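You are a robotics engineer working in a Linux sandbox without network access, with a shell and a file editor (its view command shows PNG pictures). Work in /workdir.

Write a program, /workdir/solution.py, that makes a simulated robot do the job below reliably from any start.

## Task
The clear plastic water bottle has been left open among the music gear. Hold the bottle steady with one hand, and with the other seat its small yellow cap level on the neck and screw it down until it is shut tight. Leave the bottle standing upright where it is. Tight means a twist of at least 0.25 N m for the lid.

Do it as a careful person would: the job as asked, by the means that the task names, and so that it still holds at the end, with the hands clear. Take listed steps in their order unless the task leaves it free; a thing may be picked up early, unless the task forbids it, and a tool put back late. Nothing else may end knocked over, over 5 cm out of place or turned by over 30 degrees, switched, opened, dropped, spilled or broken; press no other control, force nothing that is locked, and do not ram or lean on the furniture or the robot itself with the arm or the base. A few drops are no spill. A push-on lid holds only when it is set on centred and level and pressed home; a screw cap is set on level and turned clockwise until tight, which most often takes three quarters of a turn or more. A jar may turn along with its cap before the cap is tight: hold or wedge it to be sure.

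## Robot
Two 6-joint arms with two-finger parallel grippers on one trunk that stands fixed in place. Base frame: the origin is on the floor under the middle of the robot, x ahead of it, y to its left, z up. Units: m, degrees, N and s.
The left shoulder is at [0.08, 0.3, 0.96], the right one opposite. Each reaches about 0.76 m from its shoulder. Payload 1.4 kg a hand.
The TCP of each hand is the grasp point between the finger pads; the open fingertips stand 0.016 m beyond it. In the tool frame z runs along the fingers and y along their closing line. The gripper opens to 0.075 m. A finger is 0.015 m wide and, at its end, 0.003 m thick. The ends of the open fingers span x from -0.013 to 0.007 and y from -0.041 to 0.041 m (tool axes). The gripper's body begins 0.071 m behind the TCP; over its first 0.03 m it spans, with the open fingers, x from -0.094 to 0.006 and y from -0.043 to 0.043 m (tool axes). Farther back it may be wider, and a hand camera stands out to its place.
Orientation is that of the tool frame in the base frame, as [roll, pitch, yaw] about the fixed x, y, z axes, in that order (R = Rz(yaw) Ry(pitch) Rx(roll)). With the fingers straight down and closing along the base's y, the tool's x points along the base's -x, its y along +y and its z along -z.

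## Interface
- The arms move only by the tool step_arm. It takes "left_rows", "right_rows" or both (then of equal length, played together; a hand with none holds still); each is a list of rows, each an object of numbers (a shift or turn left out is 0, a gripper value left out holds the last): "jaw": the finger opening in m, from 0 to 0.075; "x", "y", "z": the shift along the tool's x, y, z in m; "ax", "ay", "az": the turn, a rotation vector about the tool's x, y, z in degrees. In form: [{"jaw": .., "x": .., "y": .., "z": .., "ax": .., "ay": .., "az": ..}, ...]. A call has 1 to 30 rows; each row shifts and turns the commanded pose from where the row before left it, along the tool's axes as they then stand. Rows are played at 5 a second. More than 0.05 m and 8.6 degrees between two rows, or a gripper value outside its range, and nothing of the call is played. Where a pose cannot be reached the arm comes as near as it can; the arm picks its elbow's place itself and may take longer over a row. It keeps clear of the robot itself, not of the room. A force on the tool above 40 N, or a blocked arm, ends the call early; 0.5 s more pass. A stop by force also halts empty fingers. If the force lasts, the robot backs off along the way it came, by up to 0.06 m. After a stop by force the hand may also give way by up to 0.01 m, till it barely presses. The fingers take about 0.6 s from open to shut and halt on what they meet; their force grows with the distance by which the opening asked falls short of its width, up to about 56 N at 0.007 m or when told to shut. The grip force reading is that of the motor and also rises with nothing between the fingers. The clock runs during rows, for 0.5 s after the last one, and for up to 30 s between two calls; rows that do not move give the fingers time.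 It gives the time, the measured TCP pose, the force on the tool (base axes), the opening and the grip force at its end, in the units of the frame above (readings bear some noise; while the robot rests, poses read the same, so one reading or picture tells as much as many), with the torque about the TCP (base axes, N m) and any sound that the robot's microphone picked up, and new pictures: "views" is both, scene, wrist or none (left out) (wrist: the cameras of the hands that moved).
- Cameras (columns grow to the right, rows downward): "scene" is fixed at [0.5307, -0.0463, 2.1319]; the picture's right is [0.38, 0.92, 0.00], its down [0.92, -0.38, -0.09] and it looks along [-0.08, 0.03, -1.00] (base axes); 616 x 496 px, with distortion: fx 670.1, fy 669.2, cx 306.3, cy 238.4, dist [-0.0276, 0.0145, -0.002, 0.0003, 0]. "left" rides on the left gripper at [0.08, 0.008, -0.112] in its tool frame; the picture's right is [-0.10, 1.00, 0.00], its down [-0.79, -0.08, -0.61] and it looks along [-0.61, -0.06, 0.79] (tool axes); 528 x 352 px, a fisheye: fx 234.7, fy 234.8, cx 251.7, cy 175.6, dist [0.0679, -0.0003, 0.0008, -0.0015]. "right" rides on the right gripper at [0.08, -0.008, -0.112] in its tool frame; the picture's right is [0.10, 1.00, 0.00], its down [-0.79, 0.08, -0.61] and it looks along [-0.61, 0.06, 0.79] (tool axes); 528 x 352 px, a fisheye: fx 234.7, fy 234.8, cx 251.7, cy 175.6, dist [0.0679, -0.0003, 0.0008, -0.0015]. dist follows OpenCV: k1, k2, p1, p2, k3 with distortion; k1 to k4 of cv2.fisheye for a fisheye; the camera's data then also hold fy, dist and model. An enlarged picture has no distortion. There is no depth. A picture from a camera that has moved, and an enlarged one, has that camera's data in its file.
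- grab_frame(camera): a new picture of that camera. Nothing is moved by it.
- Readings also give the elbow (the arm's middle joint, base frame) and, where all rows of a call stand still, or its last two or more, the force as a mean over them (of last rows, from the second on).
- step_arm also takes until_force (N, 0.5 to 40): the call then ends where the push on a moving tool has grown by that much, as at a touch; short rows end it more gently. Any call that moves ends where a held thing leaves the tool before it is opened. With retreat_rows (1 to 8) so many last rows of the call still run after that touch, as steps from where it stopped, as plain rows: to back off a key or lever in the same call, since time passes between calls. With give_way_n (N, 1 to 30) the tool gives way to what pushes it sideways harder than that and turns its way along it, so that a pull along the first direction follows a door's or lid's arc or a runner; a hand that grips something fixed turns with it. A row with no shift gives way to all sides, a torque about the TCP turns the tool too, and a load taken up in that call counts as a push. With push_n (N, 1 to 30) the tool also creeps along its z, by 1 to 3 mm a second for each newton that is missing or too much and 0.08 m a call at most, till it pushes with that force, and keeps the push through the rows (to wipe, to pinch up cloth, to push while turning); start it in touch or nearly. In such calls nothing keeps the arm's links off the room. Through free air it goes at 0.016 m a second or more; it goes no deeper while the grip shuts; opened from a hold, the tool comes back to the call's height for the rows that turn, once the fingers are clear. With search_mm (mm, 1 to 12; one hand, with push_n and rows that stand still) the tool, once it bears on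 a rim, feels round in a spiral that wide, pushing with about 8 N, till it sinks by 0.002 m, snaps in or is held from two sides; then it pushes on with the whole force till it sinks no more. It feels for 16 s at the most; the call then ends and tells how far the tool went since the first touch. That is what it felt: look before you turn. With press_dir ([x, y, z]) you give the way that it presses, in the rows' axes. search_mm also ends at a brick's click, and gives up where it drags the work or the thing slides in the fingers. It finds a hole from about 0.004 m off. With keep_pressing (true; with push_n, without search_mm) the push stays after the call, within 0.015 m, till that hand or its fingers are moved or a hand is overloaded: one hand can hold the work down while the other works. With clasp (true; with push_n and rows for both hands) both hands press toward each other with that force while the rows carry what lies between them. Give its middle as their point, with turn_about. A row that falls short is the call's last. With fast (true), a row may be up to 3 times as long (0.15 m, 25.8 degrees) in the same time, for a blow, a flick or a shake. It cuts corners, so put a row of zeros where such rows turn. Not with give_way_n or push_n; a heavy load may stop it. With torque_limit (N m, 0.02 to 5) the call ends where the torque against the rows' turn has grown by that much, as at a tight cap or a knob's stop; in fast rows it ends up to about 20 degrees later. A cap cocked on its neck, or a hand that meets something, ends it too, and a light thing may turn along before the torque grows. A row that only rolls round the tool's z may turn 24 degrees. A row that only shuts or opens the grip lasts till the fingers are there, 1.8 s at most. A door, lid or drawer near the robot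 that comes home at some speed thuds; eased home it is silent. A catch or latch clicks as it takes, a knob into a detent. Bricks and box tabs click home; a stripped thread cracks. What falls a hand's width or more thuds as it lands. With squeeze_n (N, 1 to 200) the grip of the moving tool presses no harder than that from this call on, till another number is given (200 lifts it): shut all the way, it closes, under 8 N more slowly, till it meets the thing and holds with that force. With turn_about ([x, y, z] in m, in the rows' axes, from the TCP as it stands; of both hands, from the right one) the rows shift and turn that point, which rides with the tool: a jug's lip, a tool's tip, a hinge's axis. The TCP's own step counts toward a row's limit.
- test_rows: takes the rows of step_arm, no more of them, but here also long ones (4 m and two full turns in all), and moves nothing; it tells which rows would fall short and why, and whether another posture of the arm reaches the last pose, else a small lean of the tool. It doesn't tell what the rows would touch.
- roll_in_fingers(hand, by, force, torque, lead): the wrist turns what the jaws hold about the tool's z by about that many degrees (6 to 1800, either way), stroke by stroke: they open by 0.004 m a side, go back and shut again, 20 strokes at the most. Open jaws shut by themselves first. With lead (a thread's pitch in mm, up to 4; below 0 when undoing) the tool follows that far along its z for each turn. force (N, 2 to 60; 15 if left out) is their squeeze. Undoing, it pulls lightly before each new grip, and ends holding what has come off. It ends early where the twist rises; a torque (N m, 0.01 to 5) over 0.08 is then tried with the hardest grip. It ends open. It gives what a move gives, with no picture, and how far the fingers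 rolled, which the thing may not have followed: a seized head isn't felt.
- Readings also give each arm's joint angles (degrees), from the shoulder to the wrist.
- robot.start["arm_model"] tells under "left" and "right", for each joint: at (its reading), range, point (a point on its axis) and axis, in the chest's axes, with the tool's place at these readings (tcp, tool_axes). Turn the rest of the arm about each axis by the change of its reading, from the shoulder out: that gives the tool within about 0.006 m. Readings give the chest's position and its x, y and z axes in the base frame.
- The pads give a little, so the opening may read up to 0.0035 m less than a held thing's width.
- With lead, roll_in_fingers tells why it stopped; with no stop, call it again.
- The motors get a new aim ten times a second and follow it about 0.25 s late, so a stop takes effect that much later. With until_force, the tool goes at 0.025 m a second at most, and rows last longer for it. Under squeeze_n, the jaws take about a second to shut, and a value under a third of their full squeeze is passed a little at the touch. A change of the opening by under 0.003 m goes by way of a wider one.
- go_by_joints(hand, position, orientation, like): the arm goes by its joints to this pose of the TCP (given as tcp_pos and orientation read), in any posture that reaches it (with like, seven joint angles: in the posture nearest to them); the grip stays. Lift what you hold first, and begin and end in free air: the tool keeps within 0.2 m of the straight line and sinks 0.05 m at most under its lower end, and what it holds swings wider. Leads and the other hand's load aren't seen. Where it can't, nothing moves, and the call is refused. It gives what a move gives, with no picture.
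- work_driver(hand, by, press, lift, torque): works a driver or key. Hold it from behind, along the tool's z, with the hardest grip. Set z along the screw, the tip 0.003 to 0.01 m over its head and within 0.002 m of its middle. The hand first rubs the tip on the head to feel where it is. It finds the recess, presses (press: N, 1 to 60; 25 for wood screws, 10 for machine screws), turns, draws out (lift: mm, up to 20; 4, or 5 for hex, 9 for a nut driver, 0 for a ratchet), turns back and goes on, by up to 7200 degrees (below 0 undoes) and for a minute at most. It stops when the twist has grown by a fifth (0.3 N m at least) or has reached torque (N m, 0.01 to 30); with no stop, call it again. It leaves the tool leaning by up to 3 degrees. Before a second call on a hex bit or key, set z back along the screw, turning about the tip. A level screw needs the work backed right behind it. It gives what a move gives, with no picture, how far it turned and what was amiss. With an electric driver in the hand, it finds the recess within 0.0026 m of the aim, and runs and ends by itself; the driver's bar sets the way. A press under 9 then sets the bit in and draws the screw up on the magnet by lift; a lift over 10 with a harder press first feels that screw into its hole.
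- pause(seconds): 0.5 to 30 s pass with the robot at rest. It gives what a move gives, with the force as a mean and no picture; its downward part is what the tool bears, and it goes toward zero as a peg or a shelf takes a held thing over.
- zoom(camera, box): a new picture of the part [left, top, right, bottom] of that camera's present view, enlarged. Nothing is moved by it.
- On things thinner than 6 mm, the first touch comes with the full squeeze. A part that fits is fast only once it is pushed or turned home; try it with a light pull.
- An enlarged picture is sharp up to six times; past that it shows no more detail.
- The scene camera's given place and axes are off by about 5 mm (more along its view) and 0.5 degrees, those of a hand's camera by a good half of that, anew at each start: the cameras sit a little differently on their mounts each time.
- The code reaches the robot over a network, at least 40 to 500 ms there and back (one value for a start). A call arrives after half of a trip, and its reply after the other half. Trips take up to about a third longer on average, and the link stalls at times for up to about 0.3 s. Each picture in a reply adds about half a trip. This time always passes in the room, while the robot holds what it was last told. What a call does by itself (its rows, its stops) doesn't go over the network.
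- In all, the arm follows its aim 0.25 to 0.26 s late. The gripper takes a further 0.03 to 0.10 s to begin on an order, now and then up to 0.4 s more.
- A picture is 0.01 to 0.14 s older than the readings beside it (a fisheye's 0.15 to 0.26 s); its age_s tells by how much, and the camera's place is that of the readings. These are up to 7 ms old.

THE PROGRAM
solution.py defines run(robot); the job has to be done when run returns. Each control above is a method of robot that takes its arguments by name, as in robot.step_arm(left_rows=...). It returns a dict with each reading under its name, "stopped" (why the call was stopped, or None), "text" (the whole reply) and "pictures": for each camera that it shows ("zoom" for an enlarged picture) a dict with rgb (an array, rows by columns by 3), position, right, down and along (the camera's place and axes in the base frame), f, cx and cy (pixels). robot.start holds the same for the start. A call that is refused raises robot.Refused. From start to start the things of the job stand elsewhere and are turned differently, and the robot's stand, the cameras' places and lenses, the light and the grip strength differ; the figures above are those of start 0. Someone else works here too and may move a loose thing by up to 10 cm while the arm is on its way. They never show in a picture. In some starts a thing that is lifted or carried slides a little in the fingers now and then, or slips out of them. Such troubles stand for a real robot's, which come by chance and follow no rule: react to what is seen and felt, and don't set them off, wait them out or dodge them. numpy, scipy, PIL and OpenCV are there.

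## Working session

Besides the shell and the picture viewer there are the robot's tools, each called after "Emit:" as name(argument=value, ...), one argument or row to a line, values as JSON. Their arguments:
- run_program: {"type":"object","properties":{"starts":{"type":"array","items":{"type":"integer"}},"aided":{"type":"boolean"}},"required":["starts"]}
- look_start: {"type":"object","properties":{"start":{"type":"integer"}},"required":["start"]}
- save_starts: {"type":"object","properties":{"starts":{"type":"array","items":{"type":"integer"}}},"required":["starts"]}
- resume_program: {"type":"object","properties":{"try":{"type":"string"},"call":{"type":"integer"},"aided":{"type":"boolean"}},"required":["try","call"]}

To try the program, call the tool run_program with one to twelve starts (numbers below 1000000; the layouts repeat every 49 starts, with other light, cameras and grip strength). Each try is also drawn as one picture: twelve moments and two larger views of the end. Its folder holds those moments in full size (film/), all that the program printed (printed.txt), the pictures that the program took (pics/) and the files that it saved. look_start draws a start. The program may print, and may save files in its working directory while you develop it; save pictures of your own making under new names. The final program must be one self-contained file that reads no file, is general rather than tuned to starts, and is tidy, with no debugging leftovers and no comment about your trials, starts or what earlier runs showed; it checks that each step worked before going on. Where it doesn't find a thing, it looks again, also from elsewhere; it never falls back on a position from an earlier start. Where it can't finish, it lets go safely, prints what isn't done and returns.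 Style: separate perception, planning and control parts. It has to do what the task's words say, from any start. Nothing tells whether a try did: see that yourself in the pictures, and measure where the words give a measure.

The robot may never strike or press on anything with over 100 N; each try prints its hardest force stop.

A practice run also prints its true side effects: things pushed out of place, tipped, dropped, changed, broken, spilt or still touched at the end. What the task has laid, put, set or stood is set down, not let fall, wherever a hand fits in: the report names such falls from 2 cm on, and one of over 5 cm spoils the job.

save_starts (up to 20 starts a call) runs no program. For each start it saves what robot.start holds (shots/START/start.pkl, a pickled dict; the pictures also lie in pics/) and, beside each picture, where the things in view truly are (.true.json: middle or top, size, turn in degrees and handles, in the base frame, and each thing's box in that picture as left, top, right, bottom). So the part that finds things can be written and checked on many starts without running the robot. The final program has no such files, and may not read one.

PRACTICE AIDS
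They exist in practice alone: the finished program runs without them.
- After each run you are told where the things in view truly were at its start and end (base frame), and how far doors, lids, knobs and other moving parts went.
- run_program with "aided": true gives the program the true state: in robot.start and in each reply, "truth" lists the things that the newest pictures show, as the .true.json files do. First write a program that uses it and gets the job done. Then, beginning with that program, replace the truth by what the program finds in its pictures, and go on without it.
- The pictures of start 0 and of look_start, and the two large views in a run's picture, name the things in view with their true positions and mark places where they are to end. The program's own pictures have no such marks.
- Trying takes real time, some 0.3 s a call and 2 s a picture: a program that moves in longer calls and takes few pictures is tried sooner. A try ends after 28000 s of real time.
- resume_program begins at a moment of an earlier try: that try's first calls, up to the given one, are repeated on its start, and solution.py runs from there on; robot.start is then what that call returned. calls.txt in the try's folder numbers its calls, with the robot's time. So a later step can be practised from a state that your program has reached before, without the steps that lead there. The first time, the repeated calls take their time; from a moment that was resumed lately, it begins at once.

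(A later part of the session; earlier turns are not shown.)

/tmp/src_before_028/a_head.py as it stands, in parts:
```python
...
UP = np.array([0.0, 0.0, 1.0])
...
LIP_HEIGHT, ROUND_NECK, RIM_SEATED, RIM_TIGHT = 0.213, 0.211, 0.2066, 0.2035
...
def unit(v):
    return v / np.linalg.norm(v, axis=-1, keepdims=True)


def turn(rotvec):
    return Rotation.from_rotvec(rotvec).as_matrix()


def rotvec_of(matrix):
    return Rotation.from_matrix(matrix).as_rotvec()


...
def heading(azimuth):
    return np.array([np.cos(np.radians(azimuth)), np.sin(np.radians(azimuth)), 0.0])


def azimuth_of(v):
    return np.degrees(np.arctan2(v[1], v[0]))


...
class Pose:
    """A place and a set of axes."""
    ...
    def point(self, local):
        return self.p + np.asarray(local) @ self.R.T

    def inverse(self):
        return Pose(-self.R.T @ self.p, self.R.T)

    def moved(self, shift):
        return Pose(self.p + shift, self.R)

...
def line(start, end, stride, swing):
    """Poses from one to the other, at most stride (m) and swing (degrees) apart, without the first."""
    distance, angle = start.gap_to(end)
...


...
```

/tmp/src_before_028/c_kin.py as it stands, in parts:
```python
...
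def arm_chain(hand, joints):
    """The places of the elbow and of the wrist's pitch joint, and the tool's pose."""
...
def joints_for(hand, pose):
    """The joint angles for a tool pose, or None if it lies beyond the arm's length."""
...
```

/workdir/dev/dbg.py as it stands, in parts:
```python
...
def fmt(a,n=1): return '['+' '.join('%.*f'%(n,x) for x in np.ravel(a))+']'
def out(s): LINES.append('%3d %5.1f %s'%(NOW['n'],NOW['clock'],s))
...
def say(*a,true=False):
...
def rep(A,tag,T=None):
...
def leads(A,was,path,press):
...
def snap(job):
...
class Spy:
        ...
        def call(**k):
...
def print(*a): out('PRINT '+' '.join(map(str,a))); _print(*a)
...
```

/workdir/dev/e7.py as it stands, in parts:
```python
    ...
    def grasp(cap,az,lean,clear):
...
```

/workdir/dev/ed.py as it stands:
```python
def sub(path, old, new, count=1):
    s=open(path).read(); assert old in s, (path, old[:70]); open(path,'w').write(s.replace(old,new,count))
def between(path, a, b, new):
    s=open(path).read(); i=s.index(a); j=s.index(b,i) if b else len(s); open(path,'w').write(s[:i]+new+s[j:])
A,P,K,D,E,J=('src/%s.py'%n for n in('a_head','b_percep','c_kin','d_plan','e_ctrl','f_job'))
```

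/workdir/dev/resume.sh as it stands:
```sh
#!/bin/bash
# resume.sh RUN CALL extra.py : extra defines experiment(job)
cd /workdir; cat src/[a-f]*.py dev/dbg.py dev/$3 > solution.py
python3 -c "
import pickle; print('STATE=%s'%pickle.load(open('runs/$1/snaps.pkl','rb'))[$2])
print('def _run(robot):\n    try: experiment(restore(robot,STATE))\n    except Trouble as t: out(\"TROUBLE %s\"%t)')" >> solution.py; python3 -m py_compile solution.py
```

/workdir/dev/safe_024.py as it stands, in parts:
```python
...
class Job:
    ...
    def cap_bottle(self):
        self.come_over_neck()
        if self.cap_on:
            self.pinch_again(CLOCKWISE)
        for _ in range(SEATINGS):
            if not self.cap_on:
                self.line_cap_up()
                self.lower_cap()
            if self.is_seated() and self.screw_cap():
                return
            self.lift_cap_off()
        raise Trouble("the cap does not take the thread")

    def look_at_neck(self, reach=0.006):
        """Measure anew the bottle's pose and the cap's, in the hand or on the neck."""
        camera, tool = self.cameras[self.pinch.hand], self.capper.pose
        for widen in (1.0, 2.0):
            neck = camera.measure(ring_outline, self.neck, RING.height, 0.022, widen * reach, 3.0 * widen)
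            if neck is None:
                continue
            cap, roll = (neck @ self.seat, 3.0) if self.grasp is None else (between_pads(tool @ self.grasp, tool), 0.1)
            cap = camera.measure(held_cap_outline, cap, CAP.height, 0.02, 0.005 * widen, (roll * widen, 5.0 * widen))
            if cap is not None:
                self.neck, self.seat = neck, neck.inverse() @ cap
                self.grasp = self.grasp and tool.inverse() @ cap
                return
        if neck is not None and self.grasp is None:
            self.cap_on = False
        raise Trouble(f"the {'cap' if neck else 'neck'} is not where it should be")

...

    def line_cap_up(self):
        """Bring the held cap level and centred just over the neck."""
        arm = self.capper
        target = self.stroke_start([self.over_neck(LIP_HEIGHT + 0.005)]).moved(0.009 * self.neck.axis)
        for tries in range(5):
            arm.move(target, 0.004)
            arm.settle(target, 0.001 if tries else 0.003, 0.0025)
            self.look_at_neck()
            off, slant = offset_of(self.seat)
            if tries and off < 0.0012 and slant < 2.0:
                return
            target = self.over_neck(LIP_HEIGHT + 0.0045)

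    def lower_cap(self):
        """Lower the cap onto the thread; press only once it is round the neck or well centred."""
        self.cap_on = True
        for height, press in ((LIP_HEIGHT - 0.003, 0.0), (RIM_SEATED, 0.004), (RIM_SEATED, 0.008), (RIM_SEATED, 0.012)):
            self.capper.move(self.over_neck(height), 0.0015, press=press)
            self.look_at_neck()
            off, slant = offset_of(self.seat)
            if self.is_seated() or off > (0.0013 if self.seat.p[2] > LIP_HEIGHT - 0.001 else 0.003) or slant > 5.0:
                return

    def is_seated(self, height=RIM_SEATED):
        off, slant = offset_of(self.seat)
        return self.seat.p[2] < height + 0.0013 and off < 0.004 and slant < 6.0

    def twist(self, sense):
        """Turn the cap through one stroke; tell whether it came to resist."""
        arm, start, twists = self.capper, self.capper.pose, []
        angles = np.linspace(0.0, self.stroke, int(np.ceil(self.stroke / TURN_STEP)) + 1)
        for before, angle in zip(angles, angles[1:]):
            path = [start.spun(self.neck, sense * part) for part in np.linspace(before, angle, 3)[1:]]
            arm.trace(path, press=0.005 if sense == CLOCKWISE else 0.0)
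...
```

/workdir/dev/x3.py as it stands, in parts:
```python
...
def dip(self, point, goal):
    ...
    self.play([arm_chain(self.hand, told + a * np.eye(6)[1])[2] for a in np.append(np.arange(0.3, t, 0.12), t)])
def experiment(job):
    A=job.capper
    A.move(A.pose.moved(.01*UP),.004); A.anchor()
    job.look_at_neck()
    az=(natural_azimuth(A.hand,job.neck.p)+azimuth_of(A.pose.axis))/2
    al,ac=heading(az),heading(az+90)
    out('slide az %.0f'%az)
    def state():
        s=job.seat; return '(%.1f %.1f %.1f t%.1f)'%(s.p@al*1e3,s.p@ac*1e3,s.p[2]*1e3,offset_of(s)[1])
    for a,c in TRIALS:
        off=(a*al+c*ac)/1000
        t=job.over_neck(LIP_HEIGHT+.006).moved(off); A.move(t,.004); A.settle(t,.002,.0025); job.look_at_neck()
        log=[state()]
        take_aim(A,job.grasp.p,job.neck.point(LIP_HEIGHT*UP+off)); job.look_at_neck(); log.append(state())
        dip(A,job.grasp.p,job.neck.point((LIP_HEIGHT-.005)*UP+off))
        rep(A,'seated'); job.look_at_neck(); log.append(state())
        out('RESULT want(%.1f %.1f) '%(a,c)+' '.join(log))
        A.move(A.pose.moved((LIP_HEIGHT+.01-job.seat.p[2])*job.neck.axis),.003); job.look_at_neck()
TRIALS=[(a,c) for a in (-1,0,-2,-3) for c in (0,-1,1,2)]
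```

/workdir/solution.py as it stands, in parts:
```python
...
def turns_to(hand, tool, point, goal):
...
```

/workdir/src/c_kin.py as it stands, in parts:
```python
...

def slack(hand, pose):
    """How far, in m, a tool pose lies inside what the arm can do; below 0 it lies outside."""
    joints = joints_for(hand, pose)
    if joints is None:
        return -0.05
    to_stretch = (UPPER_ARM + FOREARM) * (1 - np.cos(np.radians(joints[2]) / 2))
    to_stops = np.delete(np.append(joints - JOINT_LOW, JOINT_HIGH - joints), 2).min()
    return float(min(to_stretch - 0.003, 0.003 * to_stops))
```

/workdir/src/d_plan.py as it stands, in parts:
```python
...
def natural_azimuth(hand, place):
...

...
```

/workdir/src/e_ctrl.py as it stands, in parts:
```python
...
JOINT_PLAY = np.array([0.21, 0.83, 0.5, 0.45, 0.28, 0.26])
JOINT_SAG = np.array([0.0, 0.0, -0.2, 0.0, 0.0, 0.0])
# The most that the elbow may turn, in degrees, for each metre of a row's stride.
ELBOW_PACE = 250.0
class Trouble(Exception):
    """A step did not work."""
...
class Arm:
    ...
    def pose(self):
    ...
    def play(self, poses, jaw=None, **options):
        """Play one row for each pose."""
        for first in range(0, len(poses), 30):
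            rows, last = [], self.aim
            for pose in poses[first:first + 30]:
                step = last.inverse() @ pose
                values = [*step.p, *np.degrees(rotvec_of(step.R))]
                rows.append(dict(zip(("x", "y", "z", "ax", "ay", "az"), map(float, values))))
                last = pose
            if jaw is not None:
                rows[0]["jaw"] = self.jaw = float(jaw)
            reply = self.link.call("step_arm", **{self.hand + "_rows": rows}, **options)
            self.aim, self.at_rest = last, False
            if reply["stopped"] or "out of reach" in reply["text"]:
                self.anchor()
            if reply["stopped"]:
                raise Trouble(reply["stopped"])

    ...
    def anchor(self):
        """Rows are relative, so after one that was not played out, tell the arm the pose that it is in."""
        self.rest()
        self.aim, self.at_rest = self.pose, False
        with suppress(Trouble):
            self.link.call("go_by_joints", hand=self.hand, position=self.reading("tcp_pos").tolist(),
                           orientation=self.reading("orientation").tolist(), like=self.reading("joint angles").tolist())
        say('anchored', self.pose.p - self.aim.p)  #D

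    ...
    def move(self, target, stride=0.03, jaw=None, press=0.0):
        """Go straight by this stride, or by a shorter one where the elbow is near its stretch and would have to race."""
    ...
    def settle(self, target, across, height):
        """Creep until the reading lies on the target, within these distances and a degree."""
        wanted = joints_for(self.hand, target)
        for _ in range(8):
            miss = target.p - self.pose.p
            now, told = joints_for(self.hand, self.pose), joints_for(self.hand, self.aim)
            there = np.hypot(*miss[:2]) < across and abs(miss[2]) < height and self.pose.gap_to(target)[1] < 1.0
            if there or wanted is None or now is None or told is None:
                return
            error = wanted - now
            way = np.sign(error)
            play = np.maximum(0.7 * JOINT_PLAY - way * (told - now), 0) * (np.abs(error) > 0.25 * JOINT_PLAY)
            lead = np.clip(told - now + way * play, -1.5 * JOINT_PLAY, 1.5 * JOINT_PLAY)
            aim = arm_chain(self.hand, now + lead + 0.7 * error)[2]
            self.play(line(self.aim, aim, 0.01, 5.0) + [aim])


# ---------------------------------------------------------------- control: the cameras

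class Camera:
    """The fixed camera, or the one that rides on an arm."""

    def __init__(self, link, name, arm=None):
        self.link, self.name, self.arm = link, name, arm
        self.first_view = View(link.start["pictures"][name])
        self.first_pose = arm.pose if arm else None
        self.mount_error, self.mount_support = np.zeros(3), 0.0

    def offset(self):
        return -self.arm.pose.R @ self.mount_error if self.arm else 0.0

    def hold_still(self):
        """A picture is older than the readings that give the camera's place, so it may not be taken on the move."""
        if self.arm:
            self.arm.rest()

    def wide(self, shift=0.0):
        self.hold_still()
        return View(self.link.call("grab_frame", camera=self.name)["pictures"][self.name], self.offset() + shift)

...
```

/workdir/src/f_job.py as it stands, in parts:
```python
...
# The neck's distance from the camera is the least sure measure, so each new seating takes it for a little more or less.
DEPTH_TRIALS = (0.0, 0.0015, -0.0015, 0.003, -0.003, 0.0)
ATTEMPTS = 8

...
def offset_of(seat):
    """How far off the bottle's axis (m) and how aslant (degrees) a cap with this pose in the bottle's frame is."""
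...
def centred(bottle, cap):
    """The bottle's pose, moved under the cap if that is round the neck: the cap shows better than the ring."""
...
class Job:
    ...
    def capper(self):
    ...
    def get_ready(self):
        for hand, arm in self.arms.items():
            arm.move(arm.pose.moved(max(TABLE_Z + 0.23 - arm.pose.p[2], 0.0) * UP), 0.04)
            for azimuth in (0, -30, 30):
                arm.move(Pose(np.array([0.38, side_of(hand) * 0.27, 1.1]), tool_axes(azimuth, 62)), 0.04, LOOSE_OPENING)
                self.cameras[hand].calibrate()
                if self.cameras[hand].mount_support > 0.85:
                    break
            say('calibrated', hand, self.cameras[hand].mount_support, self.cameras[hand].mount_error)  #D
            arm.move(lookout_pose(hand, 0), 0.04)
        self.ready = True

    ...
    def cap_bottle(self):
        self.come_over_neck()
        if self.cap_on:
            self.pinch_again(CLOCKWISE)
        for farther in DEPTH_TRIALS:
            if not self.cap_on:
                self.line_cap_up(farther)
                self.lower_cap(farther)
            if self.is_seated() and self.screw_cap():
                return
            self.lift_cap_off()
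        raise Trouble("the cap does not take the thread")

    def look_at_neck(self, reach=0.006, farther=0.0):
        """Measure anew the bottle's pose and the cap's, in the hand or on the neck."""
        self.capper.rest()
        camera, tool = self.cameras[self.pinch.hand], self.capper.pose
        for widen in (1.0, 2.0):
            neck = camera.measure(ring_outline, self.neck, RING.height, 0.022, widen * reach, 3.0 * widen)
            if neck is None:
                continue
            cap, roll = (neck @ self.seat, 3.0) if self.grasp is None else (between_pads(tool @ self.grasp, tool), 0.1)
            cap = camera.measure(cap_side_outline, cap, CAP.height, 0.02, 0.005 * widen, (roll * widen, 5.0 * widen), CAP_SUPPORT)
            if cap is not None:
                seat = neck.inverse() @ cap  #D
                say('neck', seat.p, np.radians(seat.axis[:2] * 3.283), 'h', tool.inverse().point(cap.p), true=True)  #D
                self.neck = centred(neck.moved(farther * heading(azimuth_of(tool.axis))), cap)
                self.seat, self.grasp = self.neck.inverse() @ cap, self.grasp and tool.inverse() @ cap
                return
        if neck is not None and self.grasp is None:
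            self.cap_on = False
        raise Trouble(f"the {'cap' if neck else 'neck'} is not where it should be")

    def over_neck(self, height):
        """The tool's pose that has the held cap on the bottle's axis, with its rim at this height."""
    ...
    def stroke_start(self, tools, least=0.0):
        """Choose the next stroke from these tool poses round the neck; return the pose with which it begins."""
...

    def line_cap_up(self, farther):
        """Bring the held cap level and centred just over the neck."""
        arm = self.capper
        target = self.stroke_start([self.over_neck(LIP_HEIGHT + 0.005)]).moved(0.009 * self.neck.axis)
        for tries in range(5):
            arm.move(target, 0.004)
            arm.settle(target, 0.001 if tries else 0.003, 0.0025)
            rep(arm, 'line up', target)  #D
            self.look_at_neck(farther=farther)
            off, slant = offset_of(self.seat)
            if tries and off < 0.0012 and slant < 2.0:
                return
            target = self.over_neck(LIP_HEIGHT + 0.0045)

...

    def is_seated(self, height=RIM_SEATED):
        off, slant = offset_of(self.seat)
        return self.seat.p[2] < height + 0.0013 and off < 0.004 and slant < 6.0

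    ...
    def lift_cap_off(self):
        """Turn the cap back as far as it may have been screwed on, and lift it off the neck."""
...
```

```bash
cd /workdir && grep -v ' fit \|aiming\|rest' runs/037_start24/trace.txt | cut -c1-150 | sed -n '1,12p;44,100p'; python3 - <<'EOF'
import pickle,numpy as np
np.set_printoptions(precision=2,suppress=True,linewidth=200)
for l in pickle.load(open('/workdir/runs/037_start24/leads.pkl','rb')): print(l[0],l[3],'want-got',l[5]-l[7],'lead',l[6]-l[7],'moved',l[7]-l[8])
EOF
```

```text
  7 150.6 anchored [0.5 -0.5 0.5]
 10 151.8 neck [-0.6 0.2 227.0] [-0.2 -0.1] h [12.2 -1.9 8.4] | 
 10 151.8 slide az 43
 14 155.0 neck [-0.2 -0.1 217.4] [0.2 -0.2] h [12.2 -1.6 8.7] | 
 21 161.3 neck [0.3 -0.6 218.8] [-0.1 -0.2] h [12.3 -1.6 8.3] | 
 22 165.7 seated    r p[591.6 -133.3 972.8] e[-0.8 -0.2 6.2]  F[-3 -0 -0] T[-0.09 -0.10 -0.07] g30.8 el40
 25 166.8 neck [-0.2 -0.7 207.0] [0.5 -0.1] h [12.1 -1.8 8.8] | 
 25 166.8 RESULT want(-1.0 0.0) (-0.2 0.1 217.4 t0.3) (-0.2 -0.6 218.8 t0.3) (0.0 0.0 207.0 t0.5)
 29 170.9 neck [0.6 -0.1 217.6] [0.5 0.6] h [12.1 -1.8 9.3] | 
 33 174.2 neck [-0.0 -0.7 216.7] [0.2 0.0] h [12.5 -1.6 9.5] | 
 46 186.8 neck [0.6 -1.9 218.4] [0.3 -0.0] h [12.5 -1.8 9.1] | 
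 47 191.1 seated    r p[593.0 -133.7 979.0] e[-0.6 1.8 11.6]  F[-0 -1 3] T[-0.10 0.10 -0.04] g30.8 el37
170 309.3 RESULT want(0.0 1.0) (-0.7 1.9 217.4 t0.2) (-0.4 0.3 213.3 t0.2) (0.0 0.0 210.2 t0.6)
174 313.0 neck [-2.5 -1.1 219.0] [0.4 0.7] h [12.4 -2.0 8.8] | 
186 324.6 neck [-1.6 3.0 213.2] [0.8 1.3] h [12.4 -1.7 9.3] | 
209 348.1 neck [-1.1 1.8 213.1] [0.1 1.1] h [12.0 -1.4 8.9] | 
210 351.4 seated    r p[588.9 -129.4 979.1] e[0.9 1.3 11.0]  F[2 0 4] T[-0.11 0.04 -0.02] g30.8 el43
213 352.5 neck [-1.3 2.1 213.0] [0.4 1.4] h [12.4 -1.7 8.8] | 
213 352.5 RESULT want(0.0 2.0) (0.9 3.3 213.2 t1.5) (0.4 2.1 213.1 t1.1) (0.5 2.4 213.0 t1.5)
217 356.0 neck [-2.9 1.9 217.8] [0.5 1.7] h [12.6 -1.5 9.0] | 
229 367.6 neck [-3.8 0.9 213.6] [0.9 0.3] h [12.7 -1.6 8.7] | 
245 383.6 neck [-1.3 -1.8 210.8] [0.3 0.9] h [12.5 -1.5 8.6] | 
246 387.0 seated    r p[588.7 -134.2 973.2] e[-1.7 1.0 1.0]  F[-6 0 -2] T[0.04 -0.10 0.03] g30.8 el46
249 388.1 neck [-0.4 -0.6 206.8] [0.9 1.0] h [12.2 -1.6 9.1] | 
249 388.1 RESULT want(-2.0 0.0) (-2.2 3.2 213.6 t0.9) (-0.0 0.0 210.8 t0.9) (0.0 0.0 206.8 t1.3)
253 392.0 neck [0.8 -0.1 212.3] [0.6 0.8] h [12.2 -2.0 9.4] | 
258 396.1 neck [-1.9 -1.3 216.8] [-0.8 0.2] h [12.6 -1.5 9.0] | 
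268 405.8 neck [-0.3 -1.9 213.4] [-1.1 0.3] h [12.3 -1.1 9.5] | 
269 409.3 seated    r p[587.1 -135.8 979.4] e[-2.0 2.3 6.3]  F[-2 -0 2] T[0.03 0.09 -0.02] g30.8 el48
272 410.4 neck [-1.2 -1.9 213.0] [-1.0 0.4] h [12.2 -1.5 9.1] | 
272 410.4 RESULT want(-2.0 -1.0) (-2.3 0.3 216.8 t0.8) (-1.5 -1.1 213.4 t1.2) (-2.1 -0.6 213.0 t1.1)
276 413.9 neck [-2.2 -2.0 218.2] [-0.9 0.7] h [12.1 -1.5 9.2] | 
280 417.0 neck [-3.0 -1.8 216.8] [-0.3 0.3] h [12.3 -1.6 9.4] | 
292 428.6 neck [-1.9 -1.0 211.4] [-0.4 0.8] h [12.4 -1.8 9.2] | 
293 431.7 seated    r p[587.1 -134.0 975.2] e[-0.4 0.6 0.9]  F[-2 -1 -1] T[0.00 0.00 0.01] g30.8 el48
296 432.8 neck [-0.7 -0.7 208.2] [-0.5 0.6] h [12.6 -1.6 9.1] | 
296 432.8 RESULT want(-2.0 1.0) (-3.4 0.7 216.8 t0.4) (-2.1 0.6 211.4 t0.9) (0.0 -0.0 208.2 t0.8)
300 436.5 neck [-1.9 0.2 216.4] [-0.6 0.8] h [12.3 -1.7 9.7] | 
312 447.9 neck [-4.2 0.2 214.1] [0.4 0.3] h [12.4 -1.9 9.2] | 
333 469.0 neck [-2.7 0.2 213.0] [-0.3 0.8] h [12.5 -1.8 9.7] | 
334 472.3 seated    r p[586.4 -133.3 979.7] e[-0.2 1.5 9.5]  F[3 0 3] T[-0.04 0.11 -0.02] g30.8 el48
337 473.5 neck [-1.2 0.6 213.0] [-0.9 0.4] h [12.3 -1.8 9.5] | 
337 473.5 RESULT want(-2.0 2.0) (-2.9 3.0 214.1 t0.5) (-1.8 2.0 213.0 t0.8) (-0.5 1.2 213.0 t1.0)
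341 477.0 neck [-2.3 0.2 216.7] [-0.9 0.5] h [12.1 -1.6 9.4] | 
353 488.7 neck [-3.1 0.4 213.0] [0.3 0.5] h [12.2 -1.4 9.5] | 
376 512.7 neck [-3.1 -2.6 213.2] [-0.4 0.3] h [12.2 -1.3 9.5] | 
377 516.2 seated    r p[586.9 -136.5 979.2] e[0.1 2.9 11.9]  F[-2 -0 2] T[-0.01 0.12 -0.02] g30.8 el48
380 517.4 neck [-1.4 -1.9 213.0] [-0.6 0.1] h [12.3 -1.5 9.3] | 
380 517.4 RESULT want(-3.0 0.0) (-2.0 2.4 213.0 t0.6) (-4.0 0.3 213.2 t0.5) (-2.3 -0.4 213.0 t0.6)
384 520.9 neck [-1.6 -1.5 213.0] [-0.5 0.2] h [12.0 -1.8 9.2] | 
396 532.7 neck [-1.6 -1.3 209.9] [0.2 0.3] h [12.1 -2.0 9.2] | 
419 556.1 neck [-0.3 -0.4 206.6] [1.1 1.2] h [12.1 -1.6 9.5] | 
420 558.2 seated    r p[585.2 -137.3 973.5] e[6.0 3.0 5.0]  F[5 1 3] T[0.09 0.04 -0.01] g30.8 el49
423 559.4 neck [-0.6 -0.6 206.6] [1.1 1.3] h [12.2 -1.6 9.4] | 
423 559.4 RESULT want(-3.0 -1.0) (0.0 0.0 209.9 t0.4) (-0.0 0.0 206.6 t1.6) (0.0 0.0 206.6 t1.7)
427 563.3 neck [-0.4 -0.7 206.6] [1.2 1.4] h [12.0 -1.9 9.8] | 
439 575.2 neck [-0.4 -0.5 206.8] [0.7 1.0] h [12.3 -1.7 9.8] | 
462 599.5 neck [-0.5 -0.6 206.3] [2.1 1.8] h [12.7 -1.7 9.8] | 
463 601.4 seated    r p[580.8 -141.0 974.1] e[6.6 4.3 6.4]  F[8 1 3] T[-0.02 0.17 0.01] g30.8 el54
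466 602.6 neck [-0.6 -0.5 206.4] [1.7 1.2] h [12.5 -1.7 9.7] | 
466 602.6 RESULT want(-3.0 1.0) (-0.0 0.0 206.8 t1.2) (0.0 0.0 206.3 t2.8) (0.0 -0.0 206.4 t2.1)
470 606.4 neck [-0.7 -0.9 206.2] [2.4 2.2] h [12.7 -1.7 10.0] | 
482 619.0 neck [-0.3 -0.3 206.3] [1.7 1.5] h [12.3 -1.7 9.9] | 
505 643.2 neck [-0.2 -0.1 207.0] [-0.0 -0.5] h [11.9 -1.8 9.7] | 
506 645.2 seated    r p[574.7 -143.8 974.8] e[8.4 3.7 7.6]  F[6 1 3] T[0.10 0.16 0.06] g30.4 el60
509 646.3 neck [-0.0 0.2 206.9] [0.0 -0.4] h [11.5 -1.6 10.0] | 
509 646.3 RESULT want(-3.0 2.0) (0.0 -0.0 206.3 t2.3) (0.0 -0.0 207.0 t0.5) (0.0 0.0 206.9 t0.4)
513 650.2 neck [-0.3 -0.1 206.6] [1.1 1.1] h [11.9 -1.4 10.0] | 
5 4 want-got [-0.03  0.4  -0.74  0.58 -0.02 -0.13] lead [ 0.13  1.11 -1.44  1.03  0.26  0.13] moved [ 0.03  0.09 -2.4   2.07  0.02  0.13]
11 3 want-got [ 0.12 -0.18  0.01  0.15  0.06  0.12] lead [-0.09 -0.69  0.31 -0.3   0.02 -0.14] moved [-0.23  0.01  2.   -1.71 -0.06 -0.29]
26 7 want-got [-0.09 -0.66  0.29 -0.06 -0.27  0.19] lead [-0.01  0.17 -0.41  0.39 -0.37  0.45] moved [ 0.13  1.29 -5.07  4.16  0.29 -0.14]
30 3 want-got [ 0.07  0.01 -0.36  0.51 -0.05 -0.21] lead [-0.14 -0.82 -0.06  0.06 -0.33  0.05] moved [-0.36 -1.19  2.54 -2.15 -0.58  0.24]
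51 5 want-got [ 0.01 -0.18 -0.51  0.34 -0.06  0.13] lead [-0.05  0.65 -1.21  0.79  0.15  0.09] moved [ 0.02  0.65 -2.57  2.24  0.07 -0.1 ]
55 4 want-got [-0.15  0.12 -0.43  0.62 -0.28 -0.56] lead [ 0.06 -0.71 -0.13  0.17  0.   -0.3 ] moved [ 0.46 -2.19  4.26 -3.38  0.68  0.67]
74 4 want-got [-0.02 -0.13 -0.45  0.35  0.01  0.03] lead [ 0.07  0.7  -1.15  0.8  -0.1   0.06] moved [ 0.05  0.51 -2.38  2.08  0.01  0.  ]
78 1 want-got [-0.22 -0.27  0.19  0.01 -0.18 -0.09] lead [-0.01 -0.15 -0.51  0.46  0.1  -0.35] moved [ 0.65  0.07 -0.36  0.9   1.61 -0.44]
95 5 want-got [-0.07  0.37 -1.18  0.82  0.    0.08] lead [-0.05  1.2  -1.88  1.27  0.02  0.13] moved [ 0.1   0.14 -2.01  1.84  0.01 -0.04]
99 4 want-got [-0.19 -0.11 -0.1  -0.25 -0.67  0.2 ] lead [-0.4  -0.94  0.2  -0.7  -0.95  0.46] moved [-0.85 -1.21  3.98 -3.74 -1.81  0.22]
121 5 want-got [-0.1   0.35 -1.31  1.03 -0.04 -0.16] lead [-0.12  1.18 -2.01  1.48 -0.1   0.08] moved [ 0.14  0.06 -2.34  2.18  0.06  0.2 ]
125 1 want-got [-0.09 -0.08 -1.04  1.15 -0.06  0.03] lead [ 0.08  0.75 -0.84  0.7   0.22 -0.23] moved [ 0.18  0.08  1.34 -1.66  0.41 -0.21]
142 6 want-got [-0.15  0.43 -1.43  1.03 -0.16 -0.11] lead [-0.15  1.26 -2.13  1.48 -0.37  0.08] moved [ 0.19  0.05 -2.44  2.34  0.18  0.16]
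146 3 want-got [-0.09  0.03 -0.47  0.21 -0.52  0.09] lead [-0.3  -0.8  -0.17 -0.24 -0.8   0.35] moved [-0.07 -0.8   2.47 -2.24 -0.17  0.25]
171 5 want-got [-0.06  0.38 -1.48  0.96 -0.18  0.06] lead [-0.11  1.21 -2.18  1.41 -0.39  0.08] moved [ 0.11  0.01 -2.11  2.2   0.21 -0.01]
175 2 want-got [-0.17  0.05 -1.09  1.06 -0.46 -0.1 ] lead [-0.08 -0.06 -0.79  0.61 -0.74  0.16] moved [ 0.24 -0.36  2.13 -2.67 -0.07  0.66]
214 4 want-got [-0.08  0.26 -1.42  0.92 -0.11  0.07] lead [-0.16  1.09 -2.12  1.37 -0.33 -0.03] moved [ 0.12  0.   -1.29  1.51  0.13 -0.03]
218 2 want-got [-0.29  0.39 -1.53  1.2  -0.67  0.02] lead [-0.5  -0.44 -1.23  0.75 -0.95  0.28] moved [-0.61 -1.01  3.18 -3.07 -1.2   0.21]
250 6 want-got [-0.12 -0.06 -1.83  1.48 -0.83  0.12] lead [-0.22  0.77 -2.53  1.93 -1.05  0.33] moved [ 0.15  0.3  -2.28  2.36  0.85 -0.08]
254 2 want-got [-0.25  0.01 -1.16  0.97 -0.87 -0.08] lead [-0.46 -0.82 -0.86  0.52 -1.15  0.18] moved [-0.17 -1.37  2.52 -1.77 -0.    0.16]
273 4 want-got [-0.05  0.14 -1.07  0.61 -0.21  0.03] lead [-0.16  0.97 -1.77  1.06 -0.16  0.17] moved [ 0.08 -0.02 -1.41  1.72  0.23  0.  ]
277 2 want-got [-0.04  0.72 -1.66  1.26 -0.65 -0.11] lead [-0.25  1.55 -2.36  1.71 -0.93  0.15] moved [-0.04  0.17 -0.01 -0.02 -0.03  0.66]
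297 5 want-got [-0.02  0.2  -1.66  1.07 -0.    0.21] lead [-0.09  1.03 -2.36  1.52 -0.2   0.41] moved [ 0.06 -0.04 -1.97  2.37  0.03 -0.16]
301 1 want-got [-0.15  0.18 -0.92  0.57 -0.6   0.2 ] lead [-0.36  1.01 -1.62  1.02 -0.88  0.46] moved [-0.1  -0.01  0.19  0.18 -0.22  0.18]
338 4 want-got [-0.01  0.05 -1.39  1.05  0.06  0.2 ] lead [-0.11  0.88 -2.09  1.5  -0.1   0.38] moved [ 0.04  0.07 -1.1   1.29 -0.04 -0.16]
342 3 want-got [-0.17  0.51 -1.98  1.59 -0.47 -0.1 ] lead [-0.38  1.34 -2.68  2.04 -0.75  0.16] moved [-0.29  0.39 -0.19  0.5  -0.31  0.12]
381 4 want-got [-0.14  0.17 -2.31  2.13 -0.28 -0.12] lead [-0.24  1.   -3.01  2.58 -0.01  0.03] moved [ 0.17 -0.05 -0.15  0.19  0.3   0.16]
385 3 want-got [-0.07  0.45 -2.31  2.19 -0.24  0.07] lead [-0.28  1.28 -3.01  2.64 -0.52  0.09] moved [-0.14  0.11 -0.08  0.12 -0.11 -0.07]
424 6 want-got [-0.13 -0.32 -2.42  1.93 -0.98  0.09] lead [-0.2   0.51 -3.12  2.38 -0.72  0.25] moved [ 0.17  0.43 -1.47  1.83  1.   -0.04]
428 4 want-got [-0.28 -0.22 -1.88  2.29 -1.37 -0.58] lead [-0.49 -1.05 -1.58  1.84 -1.65 -0.32] moved [-0.19 -2.16  4.06 -3.72  0.07  0.96]
467 6 want-got [-0.18 -0.33 -2.3   1.65 -1.16 -0.06] lead [-0.24  0.14 -3.    2.1  -0.88 -0.16] moved [ 0.23  0.2  -1.26  2.    1.19  0.12]
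471 6 want-got [-0.3  -0.2  -2.03  2.62 -1.49 -1.06] lead [-0.51 -1.03 -1.73  2.17 -1.77 -0.8 ] moved [-0.28 -3.6   7.13 -7.11 -0.4   1.78]
510 6 want-got [-0.11 -0.35 -2.17  1.72 -1.06 -0.1 ] lead [-0.11 -0.6  -2.87  2.17 -1.17 -0.09] moved [ 0.18 -0.02 -0.9   1.66  1.11  0.17]
```

```bash
cd /workdir && python3 - <<'EOF'
s=open('dev/x3.py').read(); s=s[:s.index('def experiment')]
open('dev/x5.py','w').write(s+'''
def experiment(job):
    A=job.capper
    A.move(A.pose.moved(.05*UP+np.array([-.008,0,0])),.004)
    q0=joints_for(A.hand,A.pose); p0=arm_chain(A.hand,q0)[2]
    def lags(tag):
        R=[]; P=[]
        for s in (1,-1,1,-1):
            q=q0+s*np.array([2,-2.5,5,-4,3,3]); a=arm_chain(A.hand,q)[2]
            A.play(line(A.aim,a,.003,.7)+[a]); R.append(q-joints_for(A.hand,A.pose)); P.append(a.p-A.pose.p)
        out('%-8s mid %s half %s tcp %s'%(tag,fmt(np.mean(R,0),2),fmt((np.mean(R[::2],0)-np.mean(R[1::2],0))/2,2),fmt(np.mean(P,0)*1e3)))
        A.move(p0,.004)
    lags('before'); A.anchor(); lags('anchored'); lags('again')
    for k in range(40): A.play([A.aim])
    lags('zeros')
    for k in range(8): A.link.call('pause',seconds=25)
    lags('time')
    for k in range(8):
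        dip(A,job.grasp.p,A.pose.point(job.grasp.p)-.012*UP); A.move(p0,.003)
    lags('dips')
    for k in range(40):
        aim=arm_chain(A.hand,q0+(-1)**k*np.array([.2,0,0,.5,0,0]))[2]; A.play(line(A.aim,aim,.004,2)+[aim])
    lags('wiggles')
    A.anchor(); lags('anchored')
''')
EOF
dev/resume.sh 030_start24 115 x5.py
```

```text
(no output)
```

Emit:
resume_program(
  try="030_start24",
  call=115,
)

```text
start 24: the program ran to its end; ended at 586 s after 153 calls; force stops 0; side effects: water is still touched; water/cap is still touched; picture: runs/038_start24/film.png
truly, at the start (base frame, m): water bottle middle [0.59, -0.136, 0.856], turned -29.0 degrees; tape record key middle [0.479, 0.306, 0.793], slid to -0.0 (shut 0.0, open 0.002); tape play key middle [0.501, 0.284, 0.793], slid to -0.0 (shut 0.0, open 0.002); tape rewind key middle [0.524, 0.261, 0.793], slid to -0.0 (shut 0.0, open 0.002); cassette middle [0.389, 0.403, 0.756], turned -37.0 degrees; tape stop key middle [0.547, 0.238, 0.793], slid to -0.0 (shut 0.0, open 0.002); tape recorder lid middle [0.57, 0.33, 0.807], turned to -0.0 degrees (shut 0.0, open 100.0); cassette middle [0.456, 0.47, 0.756], turned -46.0 degrees; tape recorder middle [0.587, 0.346, 0.778], turned -45.0 degrees; sponge middle [0.265, 0.506, 0.766]; cassette middle [0.523, 0.537, 0.756], turned -55.0 degrees; rechargeable battery middle [0.304, 0.575, 0.757], turned -5.0 degrees; marker pen middle [0.696, 0.265, 0.759], turned 40.0 degrees; velvet record brush middle [0.665, 0.127, 0.763], turned -35.0 degrees; rechargeable battery middle [0.324, 0.621, 0.757], turned -35.0 degrees; lid middle [0.651, -0.085, 0.756], turned -45.0 degrees
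truly, at the end (base frame, m): water bottle middle [0.59, -0.136, 0.856], turned -29.0 degrees; lid middle [0.581, -0.133, 1.019], turned 32.0 degrees; speed switch middle [0.853, -0.059, 0.806], slid to 0.0 (shut 0.0, open 0.03); velvet record brush middle [0.665, 0.127, 0.763], turned -35.0 degrees; record player start key middle [0.923, -0.117, 0.802], slid to -0.0 (shut 0.0, open 0.002); record player volume knob middle [0.949, -0.143, 0.808], turned to -140.0 degrees (shut -140.0, open 140.0); platter middle [0.904, 0.055, 0.807], turned to -0.0 degrees (shut 0.0, open 360.0); tape stop key middle [0.547, 0.238, 0.793], slid to -0.0 (shut 0.0, open 0.002); record player middle [0.926, 0.021, 0.804], turned -45.0 degrees; tape rewind key middle [0.524, 0.261, 0.793], slid to -0.0 (shut 0.0, open 0.002); marker pen middle [0.696, 0.265, 0.759], turned 40.0 degrees; tape play key middle [0.501, 0.284, 0.793], slid to -0.0 (shut 0.0, open 0.002); tonearm middle [1.025, -0.036, 0.848], turned to 13.9 degrees (shut 14.0, open -2.0)
truly, parts that move: tape record key slides from 0 (shut) to 2 (open) mm: -0 at the start, -0 to -0 on the way, -0 at the end; tape play key slides from 0 (shut) to 2 (open) mm: -0 at the start, -0 to -0 on the way, -0 at the end; tape rewind key slides from 0 (shut) to 2 (open) mm: -0 at the start, -0 to -0 on the way, -0 at the end; tape stop key slides from 0 (shut) to 2 (open) mm: -0 at the start, -0 to -0 on the way, -0 at the end; tape recorder lid turns from 0 (shut) to 100 (open) degrees: -0 at the start, -0 to -0 on the way, -0 at the end; speed switch slides from 0 (shut) to 30 (open) mm: 0 at the start, 0 to 0 on the way, 0 at the end; record player start key slides from 0 (shut) to 2 (open) mm: -0 at the start, -0 to -0 on the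 way, -0 at the end; record player volume knob turns from -140 (shut) to 140 (open) degrees: -140 at the start, -140 to -140 on the way, -140 at the end
calls 153 clock 586.4
```

```bash
cd /workdir; cat runs/038_start24/trace.txt | cut -c1-230; tail -5 runs/038_start24/calls.txt | cut -c1-600
```

```text
  9 160.6 before   mid [-0.02 0.08 -0.63 0.30 -0.10 0.02] half [0.22 -0.77 0.26 -0.28 0.46 0.27] tcp [0.3 0.1 2.6]
 11 163.4 rest [0.0 0.0 -0.1]
 12 164.3 anchored [-1.1 -0.5 -1.1]
 16 174.1 anchored mid [0.03 -0.03 -0.30 0.06 -0.07 0.08] half [0.24 -1.09 0.93 -0.79 0.57 0.44] tcp [0.0 0.4 2.0]
 21 186.1 again    mid [-0.05 -0.38 0.62 -0.54 -0.13 0.12] half [0.24 -0.54 0.03 -0.26 0.52 0.26] tcp [0.1 -0.1 1.0]
 66 232.9 zeros    mid [-0.10 -0.55 0.68 -0.35 -0.27 0.09] half [0.18 -0.46 -0.23 0.08 0.41 0.21] tcp [-0.8 -0.4 2.1]
 79 450.3 time     mid [-0.06 -0.69 0.80 -0.42 -0.14 0.04] half [0.19 -0.54 -0.18 0.09 0.43 0.05] tcp [-0.9 -0.3 2.6]
100 505.7 dips     mid [-0.52 -1.91 4.36 -2.28 -1.03 -0.80] half [0.19 -0.56 -0.14 -0.17 0.49 0.27] tcp [-1.8 -3.0 -2.5]
145 569.3 wiggles  mid [-0.55 -2.52 5.12 -2.62 -1.10 -0.89] half [0.15 0.12 -1.08 0.32 0.33 0.11] tcp [-2.6 -3.2 -0.5]
147 573.6 rest [0.0 0.1 0.2]
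148 574.4 anchored [0.0 -0.4 0.4]
152 584.3 anchored mid [0.01 -0.50 0.56 -0.48 -0.08 0.24] half [0.22 -0.60 0.03 -0.17 0.54 0.17] tcp [-0.3 0.3 2.3]
264 576.3 s step_arm
265 579.0 s step_arm
266 581.6 s step_arm
267 584.3 s step_arm
268 586.4 s step_arm
```

```bash
cd /workdir && cat > dev/x5.py <<'EOF'
def experiment(job):
    A=job.capper
    A.move(A.pose.moved(.06*UP+np.array([-.04,0,0])),.006)
    def rows(key,v,n):
        p=A.pose
        for k in range(0,n,30): A.link.call('step_arm',right_rows=[{key:v}]*min(30,n-k))
        d=p.inverse()@A.pose
        out('%s %g x%d = %g: shift %s turn %s'%(key,v,n,v*n,fmt(d.p*1e3),fmt(np.degrees(rotvec_of(d.R)),2)))
    rows('az',1.,2); rows('az',.149,60); rows('az',.0149,240); rows('az',.049,60);  rows('az',-1.,14)
    rows('y',.001,4); rows('y',.000149,90); rows('y',.000049,150); rows('y',-.002,10)
    rows('ax',1.,2); rows('ax',.149,30); rows('ax',.049,60)
EOF
dev/resume.sh 030_start24 115 x5.py
```

```text
(no output)
```

Emit:
resume_program(
  try="030_start24",
  call=115,
)

```text
start 24: the program ran to its end; ended at 313 s after 33 calls; force stops 0; side effects: water is still touched; water/cap is still touched; picture: runs/039_start24/film.png
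truly, at the start (base frame, m): water bottle middle [0.59, -0.136, 0.856], turned -29.0 degrees; tape record key middle [0.479, 0.306, 0.793], slid to -0.0 (shut 0.0, open 0.002); tape play key middle [0.501, 0.284, 0.793], slid to -0.0 (shut 0.0, open 0.002); tape rewind key middle [0.524, 0.261, 0.793], slid to -0.0 (shut 0.0, open 0.002); cassette middle [0.389, 0.403, 0.756], turned -37.0 degrees; tape stop key middle [0.547, 0.238, 0.793], slid to -0.0 (shut 0.0, open 0.002); tape recorder lid middle [0.57, 0.33, 0.807], turned to -0.0 degrees (shut 0.0, open 100.0); cassette middle [0.456, 0.47, 0.756], turned -46.0 degrees; tape recorder middle [0.587, 0.346, 0.778], turned -45.0 degrees; sponge middle [0.265, 0.506, 0.766]; cassette middle [0.523, 0.537, 0.756], turned -55.0 degrees; rechargeable battery middle [0.304, 0.575, 0.757], turned -5.0 degrees; marker pen middle [0.696, 0.265, 0.759], turned 40.0 degrees; velvet record brush middle [0.665, 0.127, 0.763], turned -35.0 degrees; rechargeable battery middle [0.324, 0.621, 0.757], turned -35.0 degrees; lid middle [0.651, -0.085, 0.756], turned -45.0 degrees
truly, at the end (base frame, m): water bottle middle [0.59, -0.136, 0.856], turned -29.0 degrees; lid middle [0.554, -0.137, 1.029], turned 23.0 degrees; speed switch middle [0.853, -0.059, 0.806], slid to 0.0 (shut 0.0, open 0.03); velvet record brush middle [0.665, 0.127, 0.763], turned -35.0 degrees; record player start key middle [0.923, -0.117, 0.802], slid to -0.0 (shut 0.0, open 0.002); record player volume knob middle [0.949, -0.143, 0.808], turned to -140.0 degrees (shut -140.0, open 140.0); platter middle [0.904, 0.055, 0.807], turned to -0.0 degrees (shut 0.0, open 360.0); record player middle [0.926, 0.021, 0.804], turned -45.0 degrees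; tape stop key middle [0.547, 0.238, 0.793], slid to -0.0 (shut 0.0, open 0.002); tape rewind key middle [0.524, 0.261, 0.793], slid to -0.0 (shut 0.0, open 0.002); marker pen middle [0.696, 0.265, 0.759], turned 40.0 degrees; tape play key middle [0.501, 0.284, 0.793], slid to -0.0 (shut 0.0, open 0.002); tonearm middle [1.025, -0.036, 0.848], turned to 13.9 degrees (shut 14.0, open -2.0)
truly, parts that move: tape record key slides from 0 (shut) to 2 (open) mm: -0 at the start, -0 to -0 on the way, -0 at the end; tape play key slides from 0 (shut) to 2 (open) mm: -0 at the start, -0 to -0 on the way, -0 at the end; tape rewind key slides from 0 (shut) to 2 (open) mm: -0 at the start, -0 to -0 on the way, -0 at the end; tape stop key slides from 0 (shut) to 2 (open) mm: -0 at the start, -0 to -0 on the way, -0 at the end; tape recorder lid turns from 0 (shut) to 100 (open) degrees: -0 at the start, -0 to -0 on the way, -0 at the end; speed switch slides from 0 (shut) to 30 (open) mm: 0 at the start, 0 to 0 on the way, 0 at the end; record player start key slides from 0 (shut) to 2 (open) mm: -0 at the start, -0 to -0 on the way, -0 at the end; record player volume knob turns from -140 (shut) to 140 (open) degrees: -140 at the start, -140 to -140 on the way, -140 at the end
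calls 33 clock 313.3
```

```bash
cd /workdir; cat runs/039_start24/trace.txt | cut -c1-230
```

```text
  6 151.4 az 1 x2 = 2: shift [-4.4 1.7 -4.8] turn [0.29 -0.00 1.54]
  8 164.7 az 0.149 x60 = 8.94: shift [-4.5 1.3 -2.6] turn [0.51 -0.19 8.15]
 16 218.0 az 0.0149 x240 = 3.576: shift [0.0 -0.0 -0.1] turn [-0.10 -0.03 2.74]
 18 231.3 az 0.049 x60 = 2.94: shift [-0.1 -0.5 -0.2] turn [0.04 -0.13 2.86]
 19 234.8 az -1 x14 = -14: shift [6.1 -4.2 4.2] turn [-0.37 0.52 -12.43]
 20 236.3 y 0.001 x4 = 0.004: shift [1.1 4.0 0.4] turn [-0.08 0.10 -0.05]
 23 256.3 y 0.000149 x90 = 0.01341: shift [-0.7 8.8 -0.2] turn [-0.20 -0.29 -0.31]
 28 289.6 y 4.9e-05 x150 = 0.00735: shift [-0.7 1.0 0.3] turn [-0.06 0.01 -0.12]
 29 292.2 y -0.002 x10 = -0.02: shift [-6.6 -18.0 -3.8] turn [0.97 -0.19 -0.54]
 30 293.3 ax 1 x2 = 2: shift [7.0 -0.7 4.9] turn [0.96 0.40 0.42]
 31 300.0 ax 0.149 x30 = 4.47: shift [0.4 -2.5 -0.8] turn [4.50 -0.09 0.30]
 33 313.3 ax 0.049 x60 = 2.94: shift [-0.6 1.3 -0.7] turn [2.96 -0.22 -0.16]
```

```bash
cd /workdir && cp -r src /tmp/src_before_040 && python3 - <<'EOF'
import sys; sys.path.insert(0,'dev')
from ed import *
sub(E,'''                values = [*step.p, *np.degrees(rotvec_of(step.R))]
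                rows.append(dict(zip(("x", "y", "z", "ax", "ay", "az"), map(float, values))))
                last = pose
''','''                shift, swing = np.round(step.p, 4), np.round(np.degrees(rotvec_of(step.R)), 2)
                rows.append(dict(zip(("x", "y", "z", "ax", "ay", "az"), map(float, (*shift, *swing)))))
                last = last @ Pose(shift, turn(np.radians(swing)))
''')
sub(E,'"""Play one row for each pose."""','"""Play one row for each pose. The robot rounds each row, so the next one starts from the rounded result."""')
sub(E,'''        """Rows are relative, so after one that was not played out, tell the arm the pose that it is in."""''','''        """Rows are relative to a command that cannot be read, so make it known: tell the arm the pose that it is in."""''')
sub(E,'''# The most that the elbow''','''# How near, in degrees, the swing and the wrist's pitch must be to count as aimed; the other joints take no part in that.
JOINT_FINE = np.array([0.04, np.inf, np.inf, 0.11, np.inf, np.inf])
# The most that the elbow''')
sub(E,'''            self.play(line(self.aim, aim, 0.01, 5.0) + [aim])
''','''            self.play(line(self.aim, aim, 0.01, 5.0) + [aim])

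    def land(self, point, goal, beyond):
        """Set a point of the tool down on the goal and press on so far beyond it. Joints that slip together stray
        sideways, so the swing and the wrist's pitch take aim first, and then the shoulder sinks alone."""
        def turns(depth=0.0):
            joints = joints_for(self.hand, self.pose)
            if joints is None:
                raise Trouble("the arm is at its full stretch")
            return joints, turns_to(self.hand, joints, point, goal - depth * UP)

        joints, first = turns()
        aimed, lead = joints + JOINT_SAG + first * np.isfinite(JOINT_FINE), np.zeros(6)
        for _ in range(16):
            left = turns()[1]
            way = np.sign(left) * (np.abs(left) > JOINT_FINE)
            lead = way * np.clip(way * lead + 0.2 * JOINT_PLAY, 0.6 * JOINT_PLAY, 2.4 * JOINT_PLAY)
            aim = arm_chain(self.hand, aimed + lead)[2]
            self.play(line(self.aim, aim, 0.004, 2.0) + [aim])
            say('aiming %.2f %.2f %.2f' % tuple(left[[0, 1, 3]]))  #D
            if not way.any():
                break
        sinking = np.linspace(0.2, 1.0, 16) * (turns(beyond)[1][1] + JOINT_PLAY[1])
        self.play([arm_chain(self.hand, aimed + angle * np.eye(6)[1])[2] for angle in sinking])
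''')
sub(K,'''def slack(hand, pose):''','''def turns_to(hand, joints, point, goal):
    """The small turns of the swing, the shoulder and the wrist's pitch that bring a point of the tool to the goal."""
    steps, place = np.eye(6)[[0, 1, 3]], arm_chain(hand, joints)[2].point(point)
    slopes = np.column_stack([arm_chain(hand, joints + step)[2].point(point) - place for step in steps])
    return np.linalg.solve(slopes, goal - place) @ steps


def slack(hand, pose):''')
sub(J,'''        for hand, arm in self.arms.items():
            arm.move(arm.pose.moved(max(''','''        for hand, arm in self.arms.items():
            arm.anchor()
            arm.move(arm.pose.moved(max(''')
sub(J,'DEPTH_TRIALS = (0.0, 0.0015, -0.0015, 0.003, -0.003, 0.0)','DEPTH_TRIALS = (0.0005, -0.001, 0.002, 0.0, -0.0025, 0.0035, 0.001, -0.0015)')
sub(J,'''                self.line_cap_up(farther)
                self.lower_cap(farther)
''','''                self.line_cap_up()
                self.lower_cap(farther)
''')
sub(J,'def look_at_neck(self, reach=0.006, farther=0.0):','def look_at_neck(self, reach=0.006):')
sub(J,'self.neck = centred(neck.moved(farther * heading(azimuth_of(tool.axis))), cap)','self.neck = centred(neck, cap)')
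between(J,'    def line_cap_up','    def is_seated','''    def line_cap_up(self):
        """Bring the held cap level and centred just over the neck."""
        arm = self.capper
        target = self.stroke_start([self.over_neck(HOVER)])
        if self.seat.p[2] > HOVER + 0.01:
            target = target.moved(0.008 * self.neck.axis)
        for _ in range(5):
            arm.move(target, 0.004)
            arm.settle(target, 0.002, 0.0025)
            rep(arm, 'line up', target)  #D
            self.look_at_neck()
            off, slant = offset_of(self.seat)
            if off < 0.003 and slant < 2.0 and abs(self.seat.p[2] - HOVER) < 0.0035:
                return
            target = self.over_neck(HOVER)

    def lower_cap(self, farther):
        """Land the cap on the neck, a little short since pressing slides it outward. If it goes in, press it onto the thread."""
        snap(self)  #D
        arm, sight = self.capper, azimuth_of(self.capper.pose.axis)
        outward = unit(heading(sight) + heading(natural_azimuth(arm.hand, self.neck.p)))
        self.cap_on = True
        arm.land(self.grasp.p, self.neck.point(LIP_HEIGHT * UP) + farther * heading(sight) - 0.001 * outward, 0.007)
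        rep(arm, 'seated')  #D
        self.look_at_neck()
        for press in (0.003, 0.008, 0.012):
            if self.is_seated() or self.seat.p[2] > ROUND_NECK or offset_of(self.seat)[1] > 5.0:
                return
            arm.move(self.over_neck(RIM_SEATED), 0.0015, press=press)
            rep(arm, 'seated')  #D
            self.look_at_neck()

''')
sub(J,'ATTEMPTS = 8','HOVER = LIP_HEIGHT + 0.007\nATTEMPTS = 8')
EOF
cat > dev/x3.py <<'EOF'
def experiment(job):
    A=job.capper
    A.move(A.pose.moved(.01*UP),.004); A.anchor()
    job.look_at_neck()
    for f in (.0005,-.001,.002,0,-.0025,.0005,-.001,.002,0,-.0025,.0005,-.001):
        job.line_cap_up(); s=job.seat.p.copy(); job.lower_cap(f)
        out('RESULT %.1f %s %s'%(f*1e3,fmt(s*1e3),fmt(job.seat.p*1e3)))
        job.lift_cap_off()
EOF
dev/resume.sh 030_start24 115 x3.py
```

```text
(no output)
```

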